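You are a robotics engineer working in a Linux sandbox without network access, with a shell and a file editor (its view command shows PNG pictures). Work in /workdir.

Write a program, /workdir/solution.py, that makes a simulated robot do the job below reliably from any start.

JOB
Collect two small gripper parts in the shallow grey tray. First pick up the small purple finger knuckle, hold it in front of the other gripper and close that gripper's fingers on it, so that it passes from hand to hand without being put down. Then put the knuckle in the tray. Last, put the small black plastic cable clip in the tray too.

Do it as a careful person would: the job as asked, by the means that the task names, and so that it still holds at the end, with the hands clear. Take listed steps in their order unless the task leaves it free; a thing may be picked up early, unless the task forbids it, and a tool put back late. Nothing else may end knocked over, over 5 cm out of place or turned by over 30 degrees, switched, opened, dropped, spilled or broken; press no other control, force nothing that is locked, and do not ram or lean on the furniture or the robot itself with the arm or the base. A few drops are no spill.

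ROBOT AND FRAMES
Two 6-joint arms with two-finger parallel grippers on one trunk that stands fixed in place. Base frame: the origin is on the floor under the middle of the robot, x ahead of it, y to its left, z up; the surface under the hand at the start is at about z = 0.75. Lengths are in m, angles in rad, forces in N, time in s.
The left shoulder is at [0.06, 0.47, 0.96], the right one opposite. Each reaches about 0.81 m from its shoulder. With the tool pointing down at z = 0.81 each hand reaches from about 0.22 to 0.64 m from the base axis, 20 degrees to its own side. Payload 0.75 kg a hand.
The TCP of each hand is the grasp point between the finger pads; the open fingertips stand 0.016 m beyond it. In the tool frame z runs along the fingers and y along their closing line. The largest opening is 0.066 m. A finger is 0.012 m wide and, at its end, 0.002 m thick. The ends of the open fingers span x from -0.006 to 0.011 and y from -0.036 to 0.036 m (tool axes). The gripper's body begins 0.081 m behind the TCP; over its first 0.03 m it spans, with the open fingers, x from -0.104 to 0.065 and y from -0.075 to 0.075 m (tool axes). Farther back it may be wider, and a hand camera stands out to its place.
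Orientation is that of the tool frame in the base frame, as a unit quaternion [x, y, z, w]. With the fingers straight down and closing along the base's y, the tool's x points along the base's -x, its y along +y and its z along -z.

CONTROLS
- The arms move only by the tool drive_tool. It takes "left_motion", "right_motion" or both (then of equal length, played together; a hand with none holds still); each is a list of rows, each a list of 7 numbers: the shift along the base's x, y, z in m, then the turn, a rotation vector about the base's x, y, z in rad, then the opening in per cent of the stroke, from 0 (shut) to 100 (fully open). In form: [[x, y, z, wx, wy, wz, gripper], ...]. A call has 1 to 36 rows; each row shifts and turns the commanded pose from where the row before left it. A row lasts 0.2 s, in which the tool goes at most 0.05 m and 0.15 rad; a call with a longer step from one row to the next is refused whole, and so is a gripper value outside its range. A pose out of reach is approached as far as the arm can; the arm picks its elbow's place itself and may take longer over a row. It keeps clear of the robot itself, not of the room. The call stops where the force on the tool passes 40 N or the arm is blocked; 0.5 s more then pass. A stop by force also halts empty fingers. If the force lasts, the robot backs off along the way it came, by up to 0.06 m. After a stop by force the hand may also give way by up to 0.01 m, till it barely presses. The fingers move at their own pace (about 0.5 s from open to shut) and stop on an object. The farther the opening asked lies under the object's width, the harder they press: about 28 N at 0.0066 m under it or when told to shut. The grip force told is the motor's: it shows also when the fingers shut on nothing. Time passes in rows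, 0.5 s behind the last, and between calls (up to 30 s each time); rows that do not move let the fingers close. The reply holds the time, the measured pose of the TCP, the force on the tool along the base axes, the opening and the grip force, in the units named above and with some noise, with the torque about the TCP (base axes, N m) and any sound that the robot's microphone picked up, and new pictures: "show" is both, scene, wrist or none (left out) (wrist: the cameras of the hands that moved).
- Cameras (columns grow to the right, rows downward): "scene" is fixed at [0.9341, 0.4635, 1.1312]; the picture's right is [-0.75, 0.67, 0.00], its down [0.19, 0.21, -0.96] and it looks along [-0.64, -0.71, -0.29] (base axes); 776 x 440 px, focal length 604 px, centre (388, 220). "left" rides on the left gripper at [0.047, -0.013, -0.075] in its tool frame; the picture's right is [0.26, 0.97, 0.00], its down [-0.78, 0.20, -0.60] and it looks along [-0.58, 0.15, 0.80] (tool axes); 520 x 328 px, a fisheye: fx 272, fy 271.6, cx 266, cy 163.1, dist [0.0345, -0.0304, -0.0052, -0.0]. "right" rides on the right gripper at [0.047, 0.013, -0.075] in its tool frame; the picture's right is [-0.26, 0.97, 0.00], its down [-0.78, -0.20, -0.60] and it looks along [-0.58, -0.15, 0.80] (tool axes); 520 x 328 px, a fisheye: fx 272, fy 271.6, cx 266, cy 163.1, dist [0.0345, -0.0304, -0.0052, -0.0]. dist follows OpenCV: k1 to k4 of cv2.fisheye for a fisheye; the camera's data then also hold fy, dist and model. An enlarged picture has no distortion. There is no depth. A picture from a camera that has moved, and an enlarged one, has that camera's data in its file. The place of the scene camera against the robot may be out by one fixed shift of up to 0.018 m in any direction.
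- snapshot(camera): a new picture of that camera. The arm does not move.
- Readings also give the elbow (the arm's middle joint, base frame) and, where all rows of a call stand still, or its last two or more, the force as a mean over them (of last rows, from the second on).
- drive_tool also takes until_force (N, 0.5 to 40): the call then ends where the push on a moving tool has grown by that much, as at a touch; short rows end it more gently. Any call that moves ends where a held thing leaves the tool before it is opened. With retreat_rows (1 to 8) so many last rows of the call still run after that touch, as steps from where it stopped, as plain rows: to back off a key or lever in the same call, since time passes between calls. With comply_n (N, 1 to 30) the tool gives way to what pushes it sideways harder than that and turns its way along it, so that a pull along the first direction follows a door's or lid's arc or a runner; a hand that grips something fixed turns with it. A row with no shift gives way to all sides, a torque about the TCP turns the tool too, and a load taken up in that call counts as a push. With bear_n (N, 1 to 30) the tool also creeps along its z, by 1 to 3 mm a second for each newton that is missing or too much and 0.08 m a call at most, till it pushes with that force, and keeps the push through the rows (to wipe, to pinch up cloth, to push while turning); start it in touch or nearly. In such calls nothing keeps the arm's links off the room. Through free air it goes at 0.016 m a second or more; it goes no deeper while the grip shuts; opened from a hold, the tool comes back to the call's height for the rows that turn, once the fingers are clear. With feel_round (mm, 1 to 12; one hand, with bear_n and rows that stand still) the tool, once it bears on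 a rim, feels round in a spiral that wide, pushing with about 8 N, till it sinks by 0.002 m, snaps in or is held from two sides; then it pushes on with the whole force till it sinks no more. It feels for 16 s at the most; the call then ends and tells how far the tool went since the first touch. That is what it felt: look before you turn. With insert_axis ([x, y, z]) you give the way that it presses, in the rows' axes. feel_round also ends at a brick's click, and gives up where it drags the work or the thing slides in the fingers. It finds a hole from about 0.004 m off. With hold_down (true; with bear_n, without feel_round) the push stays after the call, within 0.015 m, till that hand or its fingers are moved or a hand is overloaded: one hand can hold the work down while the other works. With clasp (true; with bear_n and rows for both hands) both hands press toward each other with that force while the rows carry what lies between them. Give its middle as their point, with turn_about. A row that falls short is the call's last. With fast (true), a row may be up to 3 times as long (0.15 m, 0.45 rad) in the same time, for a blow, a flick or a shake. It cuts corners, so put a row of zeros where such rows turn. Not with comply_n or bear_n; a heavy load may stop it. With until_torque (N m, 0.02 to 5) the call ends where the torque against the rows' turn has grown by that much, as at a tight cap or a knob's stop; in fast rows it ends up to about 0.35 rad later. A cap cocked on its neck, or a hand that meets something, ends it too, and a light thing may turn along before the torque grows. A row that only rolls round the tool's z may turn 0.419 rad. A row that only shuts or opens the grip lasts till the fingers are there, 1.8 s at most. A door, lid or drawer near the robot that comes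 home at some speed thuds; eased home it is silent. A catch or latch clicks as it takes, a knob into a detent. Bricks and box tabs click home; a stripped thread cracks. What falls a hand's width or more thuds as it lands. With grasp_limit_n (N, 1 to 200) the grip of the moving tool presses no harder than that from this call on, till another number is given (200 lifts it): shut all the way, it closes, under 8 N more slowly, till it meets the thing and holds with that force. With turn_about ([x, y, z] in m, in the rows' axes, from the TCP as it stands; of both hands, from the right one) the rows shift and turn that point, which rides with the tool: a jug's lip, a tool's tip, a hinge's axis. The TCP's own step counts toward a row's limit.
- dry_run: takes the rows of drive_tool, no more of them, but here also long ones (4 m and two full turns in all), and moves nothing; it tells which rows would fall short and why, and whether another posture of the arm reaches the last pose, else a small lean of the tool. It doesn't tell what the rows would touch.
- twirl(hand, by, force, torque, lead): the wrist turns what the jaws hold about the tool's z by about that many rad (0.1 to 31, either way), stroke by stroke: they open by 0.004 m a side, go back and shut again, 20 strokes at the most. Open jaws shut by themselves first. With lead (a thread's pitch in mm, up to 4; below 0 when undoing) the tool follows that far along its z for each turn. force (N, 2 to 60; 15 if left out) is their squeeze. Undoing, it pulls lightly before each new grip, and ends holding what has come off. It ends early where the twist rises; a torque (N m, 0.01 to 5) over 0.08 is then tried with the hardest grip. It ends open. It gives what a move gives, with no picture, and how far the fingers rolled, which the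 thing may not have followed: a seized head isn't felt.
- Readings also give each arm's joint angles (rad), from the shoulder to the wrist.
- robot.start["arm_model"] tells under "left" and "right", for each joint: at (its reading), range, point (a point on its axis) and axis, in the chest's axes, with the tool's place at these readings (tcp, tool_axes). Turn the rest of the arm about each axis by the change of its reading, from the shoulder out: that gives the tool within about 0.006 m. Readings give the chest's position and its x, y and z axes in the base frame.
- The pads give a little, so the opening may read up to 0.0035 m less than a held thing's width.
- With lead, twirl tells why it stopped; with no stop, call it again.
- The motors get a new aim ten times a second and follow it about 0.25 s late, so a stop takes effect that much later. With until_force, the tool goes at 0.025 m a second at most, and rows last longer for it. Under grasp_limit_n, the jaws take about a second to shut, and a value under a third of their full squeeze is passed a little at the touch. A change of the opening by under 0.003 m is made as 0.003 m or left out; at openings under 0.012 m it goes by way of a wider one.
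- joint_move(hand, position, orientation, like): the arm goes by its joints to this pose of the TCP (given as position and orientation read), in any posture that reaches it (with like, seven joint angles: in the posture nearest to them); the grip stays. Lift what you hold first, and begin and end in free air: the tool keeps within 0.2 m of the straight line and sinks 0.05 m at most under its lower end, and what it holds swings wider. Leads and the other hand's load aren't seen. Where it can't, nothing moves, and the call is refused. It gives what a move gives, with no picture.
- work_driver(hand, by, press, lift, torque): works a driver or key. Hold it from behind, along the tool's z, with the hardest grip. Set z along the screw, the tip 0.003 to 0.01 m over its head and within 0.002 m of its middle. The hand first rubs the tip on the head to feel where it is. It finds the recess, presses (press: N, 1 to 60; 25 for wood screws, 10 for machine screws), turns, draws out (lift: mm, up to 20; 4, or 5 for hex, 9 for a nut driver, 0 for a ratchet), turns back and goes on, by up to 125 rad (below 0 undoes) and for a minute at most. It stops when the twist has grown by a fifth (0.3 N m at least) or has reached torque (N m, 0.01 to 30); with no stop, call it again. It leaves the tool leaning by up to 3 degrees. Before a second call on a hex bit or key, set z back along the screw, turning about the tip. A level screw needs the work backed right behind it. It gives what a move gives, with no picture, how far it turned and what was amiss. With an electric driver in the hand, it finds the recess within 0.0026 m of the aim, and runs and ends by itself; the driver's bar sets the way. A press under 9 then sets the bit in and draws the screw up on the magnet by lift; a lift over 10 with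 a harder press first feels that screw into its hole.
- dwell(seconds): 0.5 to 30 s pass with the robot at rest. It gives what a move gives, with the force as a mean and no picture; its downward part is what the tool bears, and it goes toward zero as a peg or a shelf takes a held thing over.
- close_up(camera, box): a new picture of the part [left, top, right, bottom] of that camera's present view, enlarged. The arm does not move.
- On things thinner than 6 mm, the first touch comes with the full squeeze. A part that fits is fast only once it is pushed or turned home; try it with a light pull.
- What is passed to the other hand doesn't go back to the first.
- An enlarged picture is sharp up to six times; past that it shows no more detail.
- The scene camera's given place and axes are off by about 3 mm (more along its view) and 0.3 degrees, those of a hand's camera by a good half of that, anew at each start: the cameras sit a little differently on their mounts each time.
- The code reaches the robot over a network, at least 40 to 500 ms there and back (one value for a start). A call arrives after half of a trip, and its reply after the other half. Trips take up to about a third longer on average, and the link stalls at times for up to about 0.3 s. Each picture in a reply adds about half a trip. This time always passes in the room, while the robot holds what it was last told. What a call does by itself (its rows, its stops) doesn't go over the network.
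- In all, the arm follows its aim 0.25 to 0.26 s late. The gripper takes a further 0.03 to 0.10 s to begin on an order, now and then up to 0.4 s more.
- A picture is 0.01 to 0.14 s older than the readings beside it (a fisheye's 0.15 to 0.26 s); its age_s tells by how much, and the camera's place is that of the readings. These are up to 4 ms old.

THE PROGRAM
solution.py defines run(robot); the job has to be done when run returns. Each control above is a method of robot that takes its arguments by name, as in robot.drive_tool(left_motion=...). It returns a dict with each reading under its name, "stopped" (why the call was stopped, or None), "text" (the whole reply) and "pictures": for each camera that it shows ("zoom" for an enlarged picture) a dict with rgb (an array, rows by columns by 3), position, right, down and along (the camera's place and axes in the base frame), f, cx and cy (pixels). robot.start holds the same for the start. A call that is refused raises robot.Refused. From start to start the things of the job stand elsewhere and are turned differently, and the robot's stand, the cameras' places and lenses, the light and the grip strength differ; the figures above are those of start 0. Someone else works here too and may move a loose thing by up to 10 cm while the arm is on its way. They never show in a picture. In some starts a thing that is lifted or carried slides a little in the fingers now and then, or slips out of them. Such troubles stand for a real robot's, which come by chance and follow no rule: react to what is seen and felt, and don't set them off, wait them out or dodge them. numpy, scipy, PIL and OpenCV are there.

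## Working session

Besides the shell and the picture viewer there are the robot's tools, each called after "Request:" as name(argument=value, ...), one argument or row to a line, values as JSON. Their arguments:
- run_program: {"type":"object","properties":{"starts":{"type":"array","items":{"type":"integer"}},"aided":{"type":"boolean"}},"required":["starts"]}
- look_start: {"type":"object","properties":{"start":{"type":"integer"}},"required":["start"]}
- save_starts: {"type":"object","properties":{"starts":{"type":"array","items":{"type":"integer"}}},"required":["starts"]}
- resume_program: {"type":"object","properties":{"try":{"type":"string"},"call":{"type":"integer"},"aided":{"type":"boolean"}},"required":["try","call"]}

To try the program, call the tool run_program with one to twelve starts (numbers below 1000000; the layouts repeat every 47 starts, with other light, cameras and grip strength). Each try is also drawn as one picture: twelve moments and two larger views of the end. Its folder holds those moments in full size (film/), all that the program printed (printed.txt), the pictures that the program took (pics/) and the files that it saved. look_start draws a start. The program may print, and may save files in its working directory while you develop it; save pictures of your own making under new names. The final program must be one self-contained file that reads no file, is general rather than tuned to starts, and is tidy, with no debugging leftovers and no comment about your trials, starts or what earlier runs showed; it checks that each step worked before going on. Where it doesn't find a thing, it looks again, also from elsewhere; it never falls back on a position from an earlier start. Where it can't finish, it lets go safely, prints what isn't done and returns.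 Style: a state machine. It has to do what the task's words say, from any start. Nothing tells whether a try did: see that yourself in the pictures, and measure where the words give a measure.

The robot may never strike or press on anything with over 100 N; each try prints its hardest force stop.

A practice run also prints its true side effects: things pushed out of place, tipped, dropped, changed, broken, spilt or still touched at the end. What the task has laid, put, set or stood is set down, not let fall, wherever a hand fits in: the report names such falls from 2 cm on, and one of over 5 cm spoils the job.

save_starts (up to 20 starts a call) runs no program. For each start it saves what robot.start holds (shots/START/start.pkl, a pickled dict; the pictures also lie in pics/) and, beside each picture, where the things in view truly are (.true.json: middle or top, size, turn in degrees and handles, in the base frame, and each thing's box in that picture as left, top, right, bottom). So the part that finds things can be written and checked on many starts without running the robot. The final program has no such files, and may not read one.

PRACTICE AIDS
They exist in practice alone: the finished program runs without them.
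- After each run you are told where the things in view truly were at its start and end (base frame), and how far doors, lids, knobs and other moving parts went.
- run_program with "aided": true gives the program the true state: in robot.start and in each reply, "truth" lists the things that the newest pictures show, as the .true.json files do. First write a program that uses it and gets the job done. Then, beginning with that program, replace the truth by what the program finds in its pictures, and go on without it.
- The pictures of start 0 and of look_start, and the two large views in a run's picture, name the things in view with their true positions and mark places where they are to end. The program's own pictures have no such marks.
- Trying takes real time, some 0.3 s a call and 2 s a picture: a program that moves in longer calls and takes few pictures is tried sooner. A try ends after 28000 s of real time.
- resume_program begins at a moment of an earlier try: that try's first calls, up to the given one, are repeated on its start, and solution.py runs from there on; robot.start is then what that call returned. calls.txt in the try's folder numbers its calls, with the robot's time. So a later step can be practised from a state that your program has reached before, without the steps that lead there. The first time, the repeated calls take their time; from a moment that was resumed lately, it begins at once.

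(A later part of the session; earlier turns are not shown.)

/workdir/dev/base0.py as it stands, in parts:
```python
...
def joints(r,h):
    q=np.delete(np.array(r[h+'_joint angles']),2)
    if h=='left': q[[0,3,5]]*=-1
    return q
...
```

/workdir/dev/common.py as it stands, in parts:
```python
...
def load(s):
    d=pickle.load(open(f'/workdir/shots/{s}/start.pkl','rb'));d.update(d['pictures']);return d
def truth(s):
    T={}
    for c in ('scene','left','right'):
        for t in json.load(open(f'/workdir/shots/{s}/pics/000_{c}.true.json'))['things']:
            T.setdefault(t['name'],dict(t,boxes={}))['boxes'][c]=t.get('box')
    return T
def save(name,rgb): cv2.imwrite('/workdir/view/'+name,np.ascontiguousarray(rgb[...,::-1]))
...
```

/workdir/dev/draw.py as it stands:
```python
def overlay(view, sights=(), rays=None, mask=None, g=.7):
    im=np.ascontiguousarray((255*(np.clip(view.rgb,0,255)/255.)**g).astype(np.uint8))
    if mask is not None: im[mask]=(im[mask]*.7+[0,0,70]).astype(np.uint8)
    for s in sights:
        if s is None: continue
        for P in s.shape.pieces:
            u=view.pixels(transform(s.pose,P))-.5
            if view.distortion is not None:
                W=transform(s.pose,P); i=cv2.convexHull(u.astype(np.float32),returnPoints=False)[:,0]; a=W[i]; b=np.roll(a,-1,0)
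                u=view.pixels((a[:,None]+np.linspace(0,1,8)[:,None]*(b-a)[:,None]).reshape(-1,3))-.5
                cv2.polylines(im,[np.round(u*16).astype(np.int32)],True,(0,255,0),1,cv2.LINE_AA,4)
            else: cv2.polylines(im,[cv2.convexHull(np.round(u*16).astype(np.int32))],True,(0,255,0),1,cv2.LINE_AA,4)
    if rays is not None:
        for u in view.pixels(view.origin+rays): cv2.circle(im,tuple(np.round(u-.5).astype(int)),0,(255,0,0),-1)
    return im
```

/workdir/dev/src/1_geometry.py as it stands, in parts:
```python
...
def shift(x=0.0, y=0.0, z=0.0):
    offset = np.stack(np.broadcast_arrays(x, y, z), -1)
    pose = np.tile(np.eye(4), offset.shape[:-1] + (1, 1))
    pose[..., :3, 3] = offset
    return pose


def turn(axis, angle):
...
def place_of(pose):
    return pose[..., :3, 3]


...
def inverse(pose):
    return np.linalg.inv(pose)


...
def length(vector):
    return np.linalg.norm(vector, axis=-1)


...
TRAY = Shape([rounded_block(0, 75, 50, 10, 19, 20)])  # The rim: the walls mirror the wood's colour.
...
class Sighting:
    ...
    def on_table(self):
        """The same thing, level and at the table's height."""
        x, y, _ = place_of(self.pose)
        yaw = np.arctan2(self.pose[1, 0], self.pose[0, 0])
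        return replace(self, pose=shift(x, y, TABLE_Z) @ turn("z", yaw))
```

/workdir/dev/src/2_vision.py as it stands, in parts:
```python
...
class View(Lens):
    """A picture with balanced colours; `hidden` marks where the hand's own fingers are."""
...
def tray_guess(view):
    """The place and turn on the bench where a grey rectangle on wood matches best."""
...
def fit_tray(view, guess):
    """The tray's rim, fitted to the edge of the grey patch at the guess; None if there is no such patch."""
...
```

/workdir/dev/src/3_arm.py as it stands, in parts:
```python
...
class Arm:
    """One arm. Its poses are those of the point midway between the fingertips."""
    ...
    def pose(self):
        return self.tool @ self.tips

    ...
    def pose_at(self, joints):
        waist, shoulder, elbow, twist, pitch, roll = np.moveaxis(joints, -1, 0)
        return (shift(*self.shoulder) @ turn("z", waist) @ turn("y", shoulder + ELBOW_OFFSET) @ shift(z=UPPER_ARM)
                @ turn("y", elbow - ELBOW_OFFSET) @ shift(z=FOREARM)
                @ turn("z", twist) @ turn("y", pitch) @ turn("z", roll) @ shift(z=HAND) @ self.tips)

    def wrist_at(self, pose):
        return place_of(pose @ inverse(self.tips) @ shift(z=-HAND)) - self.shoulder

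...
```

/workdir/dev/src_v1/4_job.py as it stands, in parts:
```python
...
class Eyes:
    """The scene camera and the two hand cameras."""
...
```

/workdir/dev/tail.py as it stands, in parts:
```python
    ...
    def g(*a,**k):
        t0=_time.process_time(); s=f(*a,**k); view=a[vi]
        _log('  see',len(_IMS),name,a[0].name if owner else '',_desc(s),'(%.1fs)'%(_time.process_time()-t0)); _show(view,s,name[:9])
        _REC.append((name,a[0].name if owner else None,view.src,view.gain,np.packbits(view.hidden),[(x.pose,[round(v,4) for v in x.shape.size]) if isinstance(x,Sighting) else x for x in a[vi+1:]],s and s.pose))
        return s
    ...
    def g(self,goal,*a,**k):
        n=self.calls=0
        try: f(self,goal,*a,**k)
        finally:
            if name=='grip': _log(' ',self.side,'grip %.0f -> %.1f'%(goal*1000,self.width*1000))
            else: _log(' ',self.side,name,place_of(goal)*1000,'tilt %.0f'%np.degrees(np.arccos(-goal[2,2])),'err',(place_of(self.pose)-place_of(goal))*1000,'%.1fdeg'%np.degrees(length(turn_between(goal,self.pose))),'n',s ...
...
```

View /workdir/view/t10.jpg

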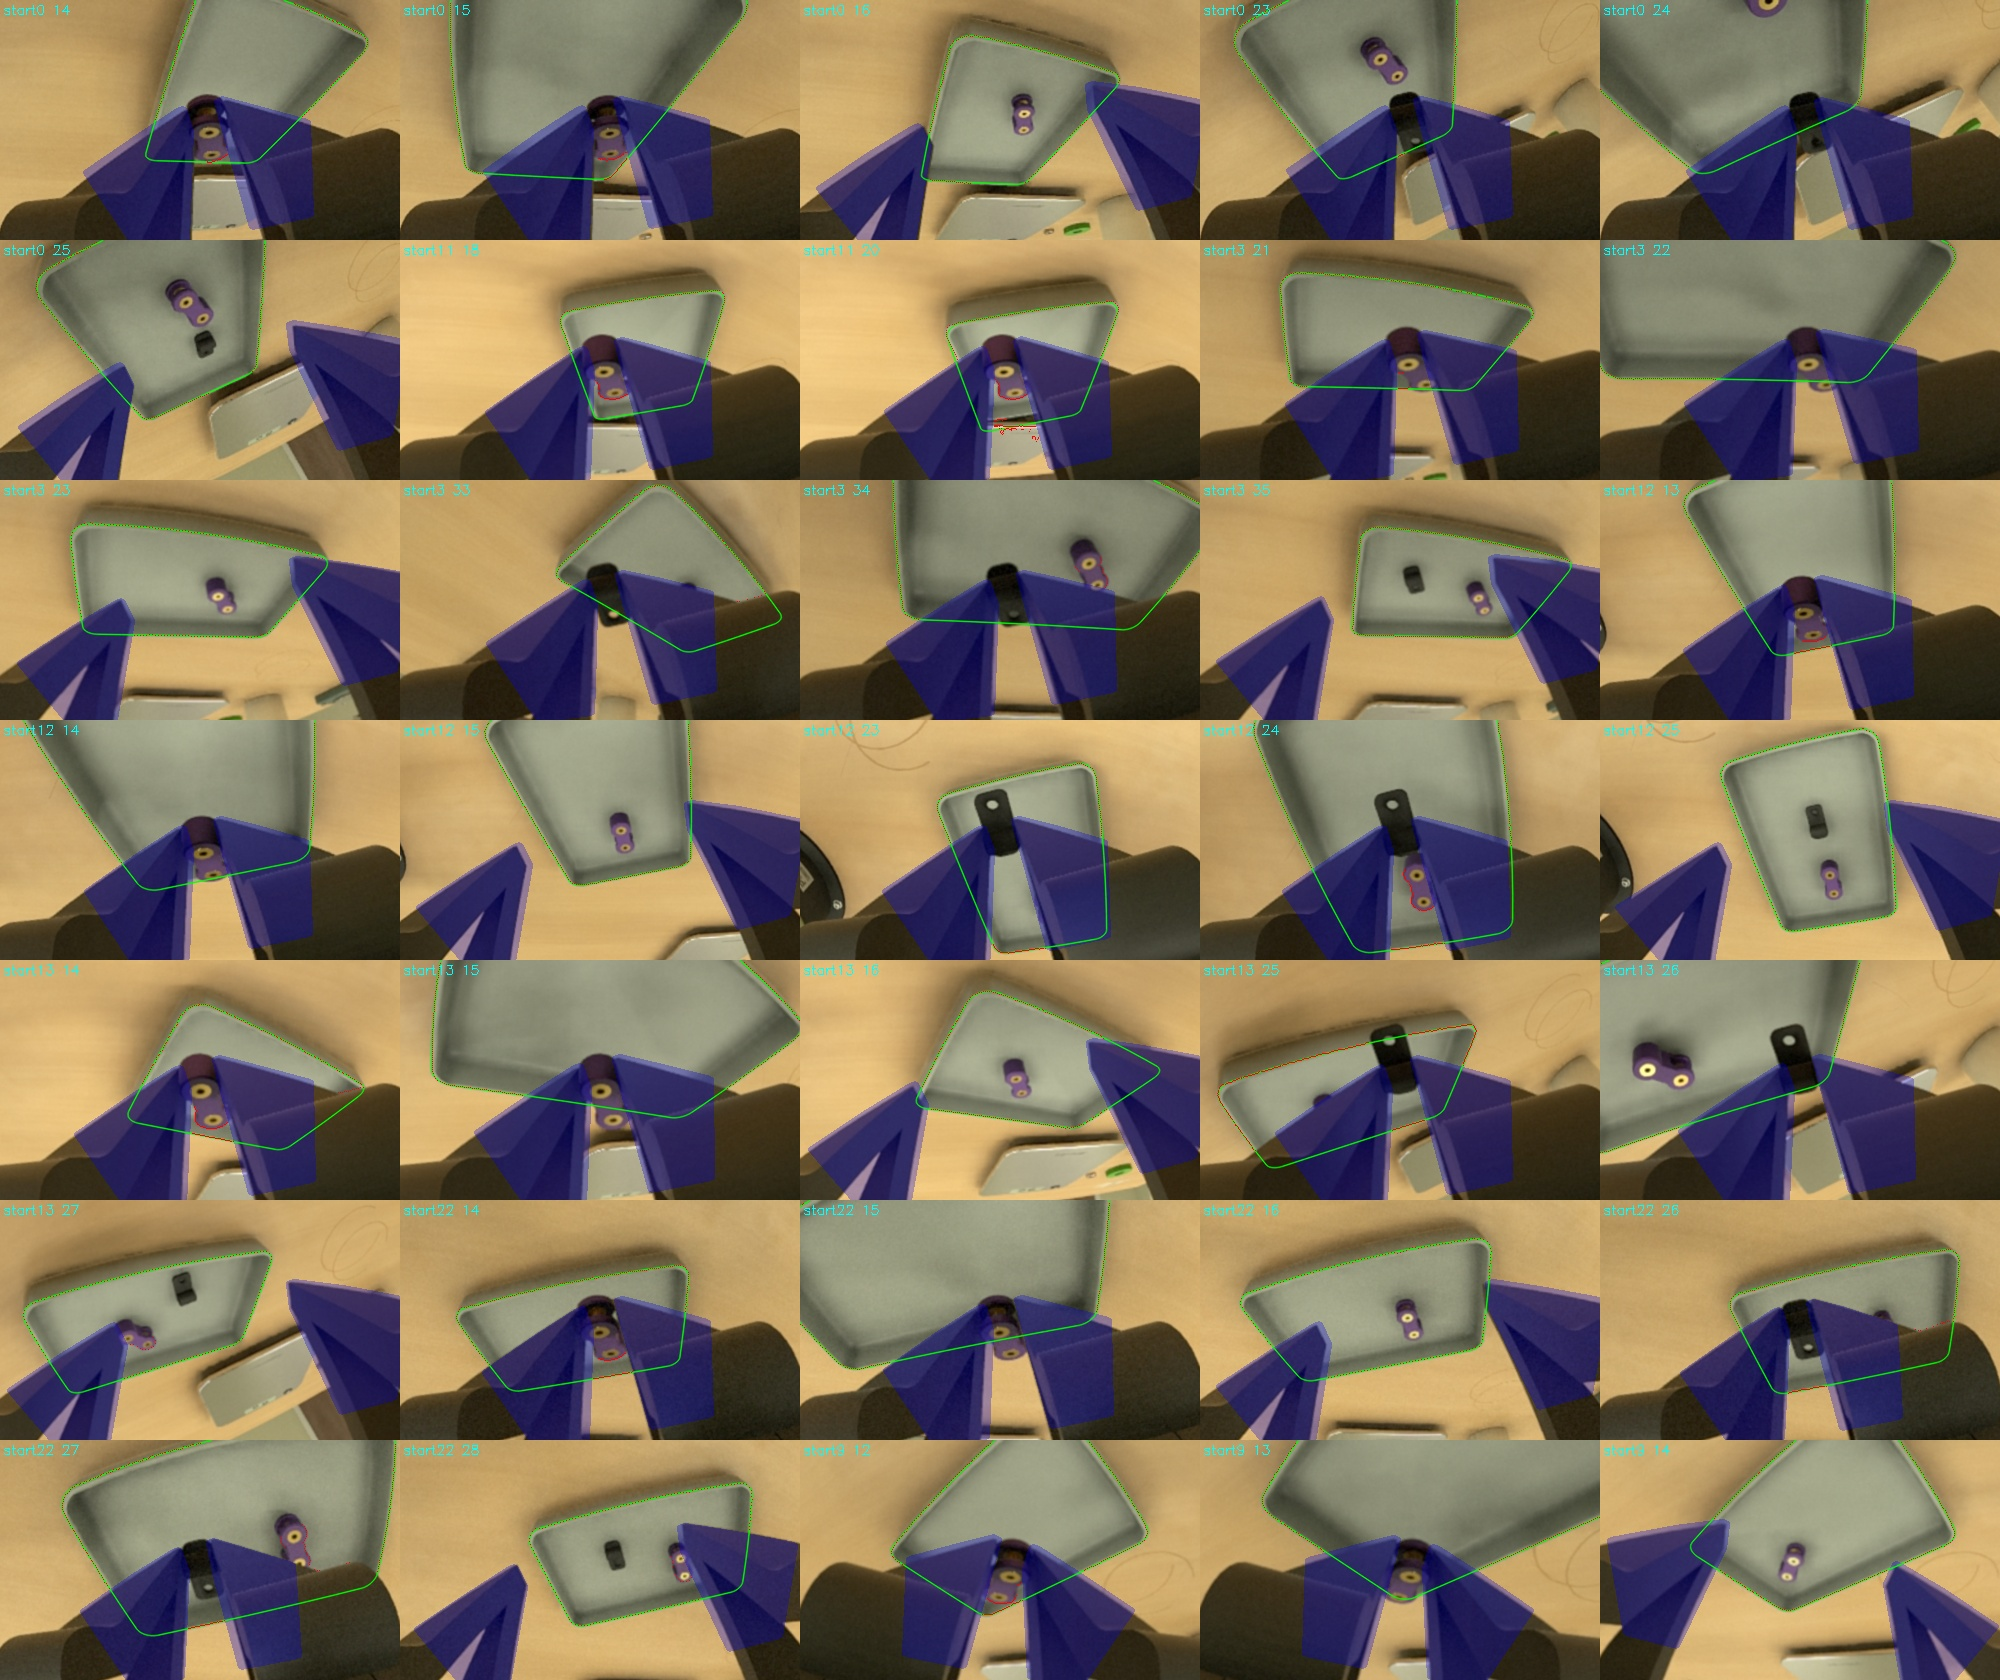

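```bash
cd /workdir/dev && cat > t11.py <<'EOF'
import glob,pickle,sys
from common import *
exec(''.join(open(f).read() for f in sorted(glob.glob('src/*.py')))); exec(open('draw.py').read())
np.set_printoptions(precision=2,suppress=True,linewidth=200)
def getview(r):
    v=View(r[2],r[3]); v.hidden=np.unpackbits(r[4])[:v.red.size].reshape(v.red.shape)>0; return v
class R0: pass
good=[];bad=[]
for s in range(60):
    d=load(s); t=truth(s)['parts tray']; r=R0(); r.start=d
    arms={k:Arm(r,k,dict(d)) for k in('left','right')}; eyes=Eyes(r,arms)
    for c in('scene','left','right'):
        view=eyes.view(c,d[c]); f=fit_tray(view,tray_guess(view))
        if not f: 
            if c=='scene': print(s,'none')
            continue
        e=length(place_of(f.pose)[:2]-t['centre'][:2]); ye=abs((np.degrees(np.arctan2(f.pose[1,0],f.pose[0,0]))-t['yaw']+90)%180-90)
        ok=e<(.025 if c=='scene' else .045) and ye<10
        (good if ok else bad).append((s,c,round(f.match,2),*np.round(f.evidence,2),round(e*1000),round(ye),round(f.pose[2,3]*1000)))
print('GOOD scene',sorted([g for g in good if g[1]=='scene'],key=lambda g:g[3])[:10])
G=np.array([g[2:] for g in good if g[1]=='scene']); print(len(G),np.percentile(G,[0,10,50,90,100],axis=0))
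print('GOOD hand',[tuple(map(str,g)) for g in sorted([g for g in good if g[1]!='scene'],key=lambda g:g[3])][::3])
print('BAD',[tuple(map(str,g)) for g in sorted(bad,key=lambda g:-g[3])[:25]])
rng=np.random.default_rng(0); res=[]
for run in ('007_start0','008_start11','008_start3','008_start12','008_start13','008_start22','008_start9'):
    R=pickle.load(open(f'../runs/{run}/rec.pkl','rb'))
    R=[(i,r) for i,r in enumerate(R) if r[0]=='recognise_tray' and r[2].get('model')=='fisheye' and r[5] and r[5][0]][:6]
    for i,r in R:
        view=getview(r); g=fit_tray(view,Sighting(TRAY,r[5][0][0]))
        for k in range(8):
            a=rng.uniform(0,6.28); dist=(.015,.025,.04,.06,.08,.1,.1,0)[k]
            gg=Sighting(TRAY,shift(dist*np.cos(a),dist*np.sin(a))@g.on_table().pose@turn('z',rng.normal()*.1)) if dist else tray_guess(view)
            f=fit_tray(view,gg)
            if f: res.append((dist,length(place_of(f.pose)-place_of(g.pose))*1000,*f.evidence,f.match,length(place_of(f.pose)-place_of(gg.pose))*1000,f.pose[2,3]*1000))
            else: res.append((dist,999,0,0,0,0,0))
res=np.array(res)
for dist in np.unique(res[:,0]): q=res[res[:,0]==dist]; print(dist,len(q),'good',np.sum(q[:,1]<10))
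q=res[(res[:,1]>10)&(res[:,2]>.2)]; print(q[np.argsort(q[:,3])][:25])
EOF
python t11.py 2>&1 | sed "s/np.float64//g; s/'//g"
```

```text
GOOD scene [(40, scene, 0.88, (0.68), (0.03), 5, 0, 749), (3, scene, 0.87, (0.75), (0.19), 15, 1, 747), (37, scene, 0.88, (0.95), (0.0), 18, 1, 743), (1, scene, 0.94, (0.98), (0.02), 10, 0, 740), (12, scene, 0.9, (0.98), (0.0), 14, 1, 742), (32, scene, 0.94, (0.99), (0.0), 3, 2, 743), (38, scene, 0.96, (0.99), (0.01), 9, 2, 743), (46, scene, 0.94, (0.99), (0.01), 9, 1, 743), (58, scene, 0.94, (0.99), (0.01), 15, 2, 745), (0, scene, 0.96, (1.0), (0.0), 11, 0, 741)]
57 [[  0.87   0.68   0.     3.     0.   735.  ]
 [  0.93   0.99   0.     5.     0.   736.  ]
 [  0.96   1.     0.    10.     0.   740.  ]
 [  0.98   1.     0.    18.     1.   744.  ]
 [  0.99   1.     0.19  25.     2.   749.  ]]
GOOD hand [(11, right, 0.98, 0.38, 0.0, 45, 5, 748), (55, right, 0.99, 0.4, 0.0, 10, 1, 750), (6, right, 0.97, 0.46, 0.0, 11, 0, 734), (39, right, 0.93, 0.5, 0.0, 18, 0, 749), (22, right, 0.99, 0.53, 0.0, 9, 1, 748), (19, right, 0.98, 0.56, 0.0, 27, 3, 752), (8, right, 0.99, 0.59, 0.0, 11, 0, 741), (59, right, 0.98, 0.62, 0.0, 27, 2, 751), (45, right, 0.97, 0.66, 0.0, 18, 6, 744), (41, right, 0.99, 0.69, 0.0, 8, 3, 749), (7, right, 0.98, 0.73, 0.0, 4, 4, 747), (54, right, 0.99, 0.83, 0.0, 9, 3, 742), (26, right, 0.99, 0.89, 0.0, 16, 5, 740), (57, right, 0.83, 0.97, 0.0, 10, 7, 734), (2, right, 0.97, 1.0, 0.0, 15, 0, 741), (18, right, 0.97, 1.0, 0.0, 16, 1, 729), (36, right, 0.97, 1.0, 0.0, 18, 3, 733), (49, right, 0.99, 1.0, 0.0, 15, 0, 743)]
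BAD [(58, right, 0.95, 1.0, 0.0, 67, 5, 738), (54, scene, 0.89, 0.86, 0.0, 30, 2, 744), (11, scene, 0.73, 0.72, 0.05, 25, 0, 748), (29, left, 0.56, 0.67, 0.28, 319, 62, 752), (56, left, 0.73, 0.55, 0.27, 384, 67, 752), (6, left, 0.71, 0.54, 0.15, 439, 34, 750), (8, left, 0.6, 0.51, 0.49, 307, 21, 755), (17, left, 0.96, 0.51, 0.0, 485, 68, 751), (26, left, 0.95, 0.51, 0.0, 479, 48, 751), (44, left, 0.88, 0.51, 0.03, 650, 50, 750), (48, left, 0.79, 0.51, 0.08, 478, 0, 752), (0, left, 0.81, 0.5, 0.5, 180, 90, 751), (7, left, 0.72, 0.5, 0.5, 349, 12, 752), (14, left, 0.52, 0.5, 0.12, 434, 51, 751), (39, left, 0.69, 0.5, 0.08, 468, 57, 751), (55, left, 0.64, 0.5, 0.5, 309, 22, 753), (11, left, 0.36, 0.49, 0.12, 425, 31, 752), (53, left, 0.62, 0.49, 0.29, 426, 34, 751), (19, left, 0.97, 0.48, 0.0, 450, 1, 749), (13, left, 0.61, 0.47, 0.14, 415, 79, 752), (41, left, 0.56, 0.46, 0.11, 451, 86, 750), (12, left, 0.68, 0.45, 0.09, 626, 18, 751), (3, left, 0.53, 0.44, 0.2, 494, 76, 751), (18, left, 0.68, 0.44, 0.24, 575, 14, 752), (25, left, 0.84, 0.44, 0.0, 503, 82, 751)]
0.0 42 good 33
0.015 42 good 41
0.025 42 good 37
0.04 42 good 34
0.06 42 good 12
0.08 42 good 1
0.1 84 good 0
[[  0.03  20.16   0.35   0.     0.98  12.73 746.68]
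 [  0.08  23.42   0.26   0.     0.99  56.99 750.54]
 [  0.1   60.47   0.24   0.02   0.96  46.04 747.5 ]
 [  0.08  40.48   0.33   0.03   0.86  44.55 750.72]
 [  0.08  45.43   0.32   0.06   0.64  37.2  745.38]
 [  0.   385.94   0.36   0.06   0.71  16.68 755.18]
 [  0.04  12.98   0.31   0.08   0.7   27.72 753.01]
 [  0.06  43.12   0.32   0.08   0.64  35.43 745.1 ]
 [  0.04  10.73   0.47   0.09   0.9   36.48 739.32]
 [  0.04  25.55   0.31   0.09   0.99  14.72 751.32]
 [  0.03  23.72   0.32   0.09   0.99   5.27 751.29]
 [  0.06  10.17   0.47   0.1    0.82  58.64 739.9 ]
 [  0.01  10.15   0.47   0.1    0.85  14.16 739.92]
 [  0.03  10.15   0.47   0.1    0.84  26.01 739.92]
 [  0.    35.7    0.43   0.11   0.79   3.32 752.79]
 [  0.   358.87   0.47   0.13   0.65   5.41 749.73]
 [  0.03  20.33   0.34   0.13   0.53  34.54 756.97]
 [  0.   363.62   0.4    0.13   0.78  10.74 748.29]
 [  0.   365.29   0.5    0.13   0.62   6.17 749.35]
 [  0.   375.99   0.52   0.13   0.64  10.81 747.44]
 [  0.   370.61   0.46   0.13   0.55   5.46 748.3 ]
 [  0.   375.13   0.44   0.13   0.56  10.44 747.64]
 [  0.06  32.15   0.32   0.13   0.42  28.95 744.42]
 [  0.03  10.02   0.31   0.14   0.36  25.49 754.48]
 [  0.06  25.99   0.26   0.16   0.63  38.41 747.71]]
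```

```bash
cd /workdir/dev && cat > t12.py <<'EOF'
import glob,pickle,sys
from common import *
exec(''.join(open(f).read() for f in sorted(glob.glob('src/*.py')))); exec(open('draw.py').read())
np.set_printoptions(precision=1,suppress=True,linewidth=200)
def getview(r):
    v=View(r[2],r[3]); v.hidden=np.unpackbits(r[4])[:v.red.size].reshape(v.red.shape)>0; return v
for run in ('007_start0','008_start3','008_start12','008_start13','008_start22','008_start9'):
    R=pickle.load(open(f'../runs/{run}/rec.pkl','rb'))
    for a,b in zip(R,R[1:]):
        if a[0]=='recognise_tray' and a[2].get('model')=='fisheye' and b[0]=='recognise' and b[6] is not None and a[6] is not None:
            f=fit_tray(getview(a),Sighting(TRAY,a[6])); print(run,b[1],place_of(inverse(f.pose)@b[6])*1000)
import json
for run in ('008_start3','008_start12'): print(open(f'../runs/{run}/printed.txt').read()[-300:])
EOF
python t12.py; ls ../runs/008_start3
```

```text
007_start0 knuckle [-17.1   9.3   6.4]
007_start0 cable clip [28.9 14.1  6.2]
007_start0 knuckle [-16.9   9.7   5.9]
007_start0 cable clip [28.9 13.9  6.3]
008_start3 knuckle [21.  -8.6  5.7]
008_start3 cable clip [-34.4   3.6   7.4]
008_start3 knuckle [20.9 -7.2  7. ]
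008_start3 cable clip [-34.3   2.6   7.1]
008_start12 knuckle [32.4  1.5  6.1]
008_start12 cable clip [-16.6   1.1   8.1]
008_start12 knuckle [32.8  1.6  6.5]
008_start12 cable clip [-16.7   1.1   8.1]
008_start13 knuckle [-14.7 -10.    5.5]
008_start13 cable clip [20.6 19.9  6.6]
008_start13 knuckle [-15.   -8.8   6.9]
008_start13 cable clip [20.5 20.1  6.9]
008_start22 knuckle [ 22.8 -11.    6.5]
008_start22 cable clip [-24.6   5.7   6.7]
008_start22 knuckle [ 22.6 -11.6   6.7]
008_start22 cable clip [-24.7   5.7   6.8]
008_start9 knuckle [-31.3 -13.    5.2]
008_start9 cable clip [30.  -0.5  7.6]
008_start9 knuckle [-31.6 -13.2   7. ]
008_start9 cable clip [30.2 -0.3  6.6]
place_knuckle: the tray does not keep its place
Done: the knuckle has passed from hand to hand, and it and the clip lie in the tray.

Done: the knuckle has passed from hand to hand, and it and the clip lie in the tray.

calls.txt
film
film.png
joints.pkl
log.txt
pics
printed.txt
rec.pkl
sheet0.jpg
sheet1.jpg
solution.py
```

```bash
cd /workdir/dev && cat > t13.py <<'EOF'
import glob,pickle,sys
from common import *
exec(''.join(open(f).read() for f in sorted(glob.glob('src/*.py'))))
np.set_printoptions(precision=1,suppress=True,linewidth=200)
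rows=[]
for f in sorted(glob.glob('../runs/*/joints.pkl')):
    J=pickle.load(open(f,'rb')); out=[]
    for side,path,pace,q,pos,F,stop in J:
        arm=Arm(None,side,{}); st=length(arm.wrist_at(arm.pose_at(q))); lever=.3*np.sqrt(1-(st/.6058)**2)
        d=path[-1]-path[max(len(path)-4,0)]; e=(q-path[-1])*1000
        out.append((st*1000,length(np.array(F)),length(np.array(F))*lever,*np.sign(d[1:3]),*e[1:3],pos[2]*1000))
        rows.append((*(path[-1]-path[0])*1000,*d*1000,*e,st))
    out=np.array(out); print(f.split('/')[2],'max stretch %.0f'%out[:,0].max()); print(out[np.argsort(-out[:,1])[:3]])
rows=np.array(rows); np.save('rows.npy',rows)
for j in range(6):
    for sg in(-1,1):
        m=rows[:,6+j]*sg>1.5
        print('joint',j,'dir',sg,m.sum(),'err pct',np.percentile(rows[m,12+j],[5,25,50,75,95]))
for lo,hi in((0,.45),(.45,.53),(.53,.56),(.56,.7)):
    for sg in(-1,1):
        m=(rows[:,7]*sg>1.5)&(rows[:,-1]>lo)&(rows[:,-1]<hi); print('shoulder',lo,hi,sg,m.sum(),np.percentile(rows[m,13],[5,25,50,75,95]))
EOF
python t13.py
```

```text
008_start11 max stretch 598
[[563.2  19.5   2.2   0.    0.    1.8  18.2 883.2]
 [506.5  18.6   3.1  -1.   -1.   11.4  -1.4 800.8]
 [591.7  17.    1.1  -1.    1.   59.6  -1.7 758.2]]
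008_start12 max stretch 576
[[576.4  20.6   1.9   1.   -1.   -2.7   5.6 758.2]
 [526.2  16.    2.4   0.    0.   13.1 -32.1 828.8]
 [443.6  15.2   3.1   1.    1.   26.6 -33.4 810.7]]
008_start13 max stretch 582
[[579.3  27.6   2.4   1.   -1.   -6.7  13.4 762.8]
 [580.1  23.8   2.1   1.   -1.   -1.4  -1.8 805.2]
 [582.1  23.4   1.9  -1.   -1.   25.7 -13.7 790.5]]
008_start22 max stretch 582
[[578.7  22.4   2.    1.   -1.   -8.   20.4 785.7]
 [581.2  22.4   1.9  -1.   -1.   17.7  -3.6 786.9]
 [577.4  19.    1.7   1.   -1.   -2.3   4.5 754.4]]
008_start3 max stretch 585
[[577.8  27.9   2.5  -1.   -1.   22.5  -0.8 781.5]
 [576.4  21.5   2.    1.   -1.    3.9  -7.4 754.9]
 [554.   16.6   2.   -1.   -1.    1.2  -2.6 826.6]]
008_start9 max stretch 590
[[589.7  31.6   2.2  -1.   -1.   28.6  -3.6 777.5]
 [588.2  26.2   1.9   1.   -1.  -14.1   8.2 763.3]
 [572.9  26.    2.5  -1.   -1.   18.3  -4.9 786.2]]
joint 0 dir -1 28 err pct [-2.8 -1.5  0.2  1.8  2.9]
joint 0 dir 1 33 err pct [-3.9 -1.2 -0.5  0.9  4.5]
joint 1 dir -1 54 err pct [-3.2  3.8  8.2 13.4 24.7]
joint 1 dir 1 147 err pct [-17.6  -6.1  -1.4   3.5  15.2]
joint 2 dir -1 87 err pct [-13.1  -3.6   0.6   6.8  21.9]
joint 2 dir 1 95 err pct [-18.5  -3.4   0.6   4.6  12.2]
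joint 3 dir -1 38 err pct [-7.9 -1.5 -0.   2.4  3.9]
joint 3 dir 1 49 err pct [-11.7  -2.8   1.3   3.9   9.2]
joint 4 dir -1 119 err pct [-11.5  -4.3   0.2   4.   68.7]
joint 4 dir 1 78 err pct [-12.7  -3.9   0.3   4.7  10.1]
joint 5 dir -1 57 err pct [-9.1 -4.6 -1.3  3.2  9.5]
joint 5 dir 1 60 err pct [-6.2 -3.6 -0.3  2.7 12.3]
shoulder 0 0.45 -1 10 [-12.8  -0.4   3.3   6.    7.8]
shoulder 0 0.45 1 19 [-10.7  -4.4   4.6   7.   14.3]
shoulder 0.45 0.53 -1 27 [-2.2  1.4  7.  10.  14.8]
shoulder 0.45 0.53 1 87 [-13.6  -6.1  -1.2   3.1  16.8]
shoulder 0.53 0.56 -1 4 [ 4.4  5.8  8.6 11.5 13.1]
shoulder 0.53 0.56 1 6 [-8.1 -4.2 -0.7  3.  10.9]
shoulder 0.56 0.7 -1 13 [11.5 17.7 20.2 24.2 41. ]
shoulder 0.56 0.7 1 35 [-67.4  -8.   -4.3   0.2   7.7]
```

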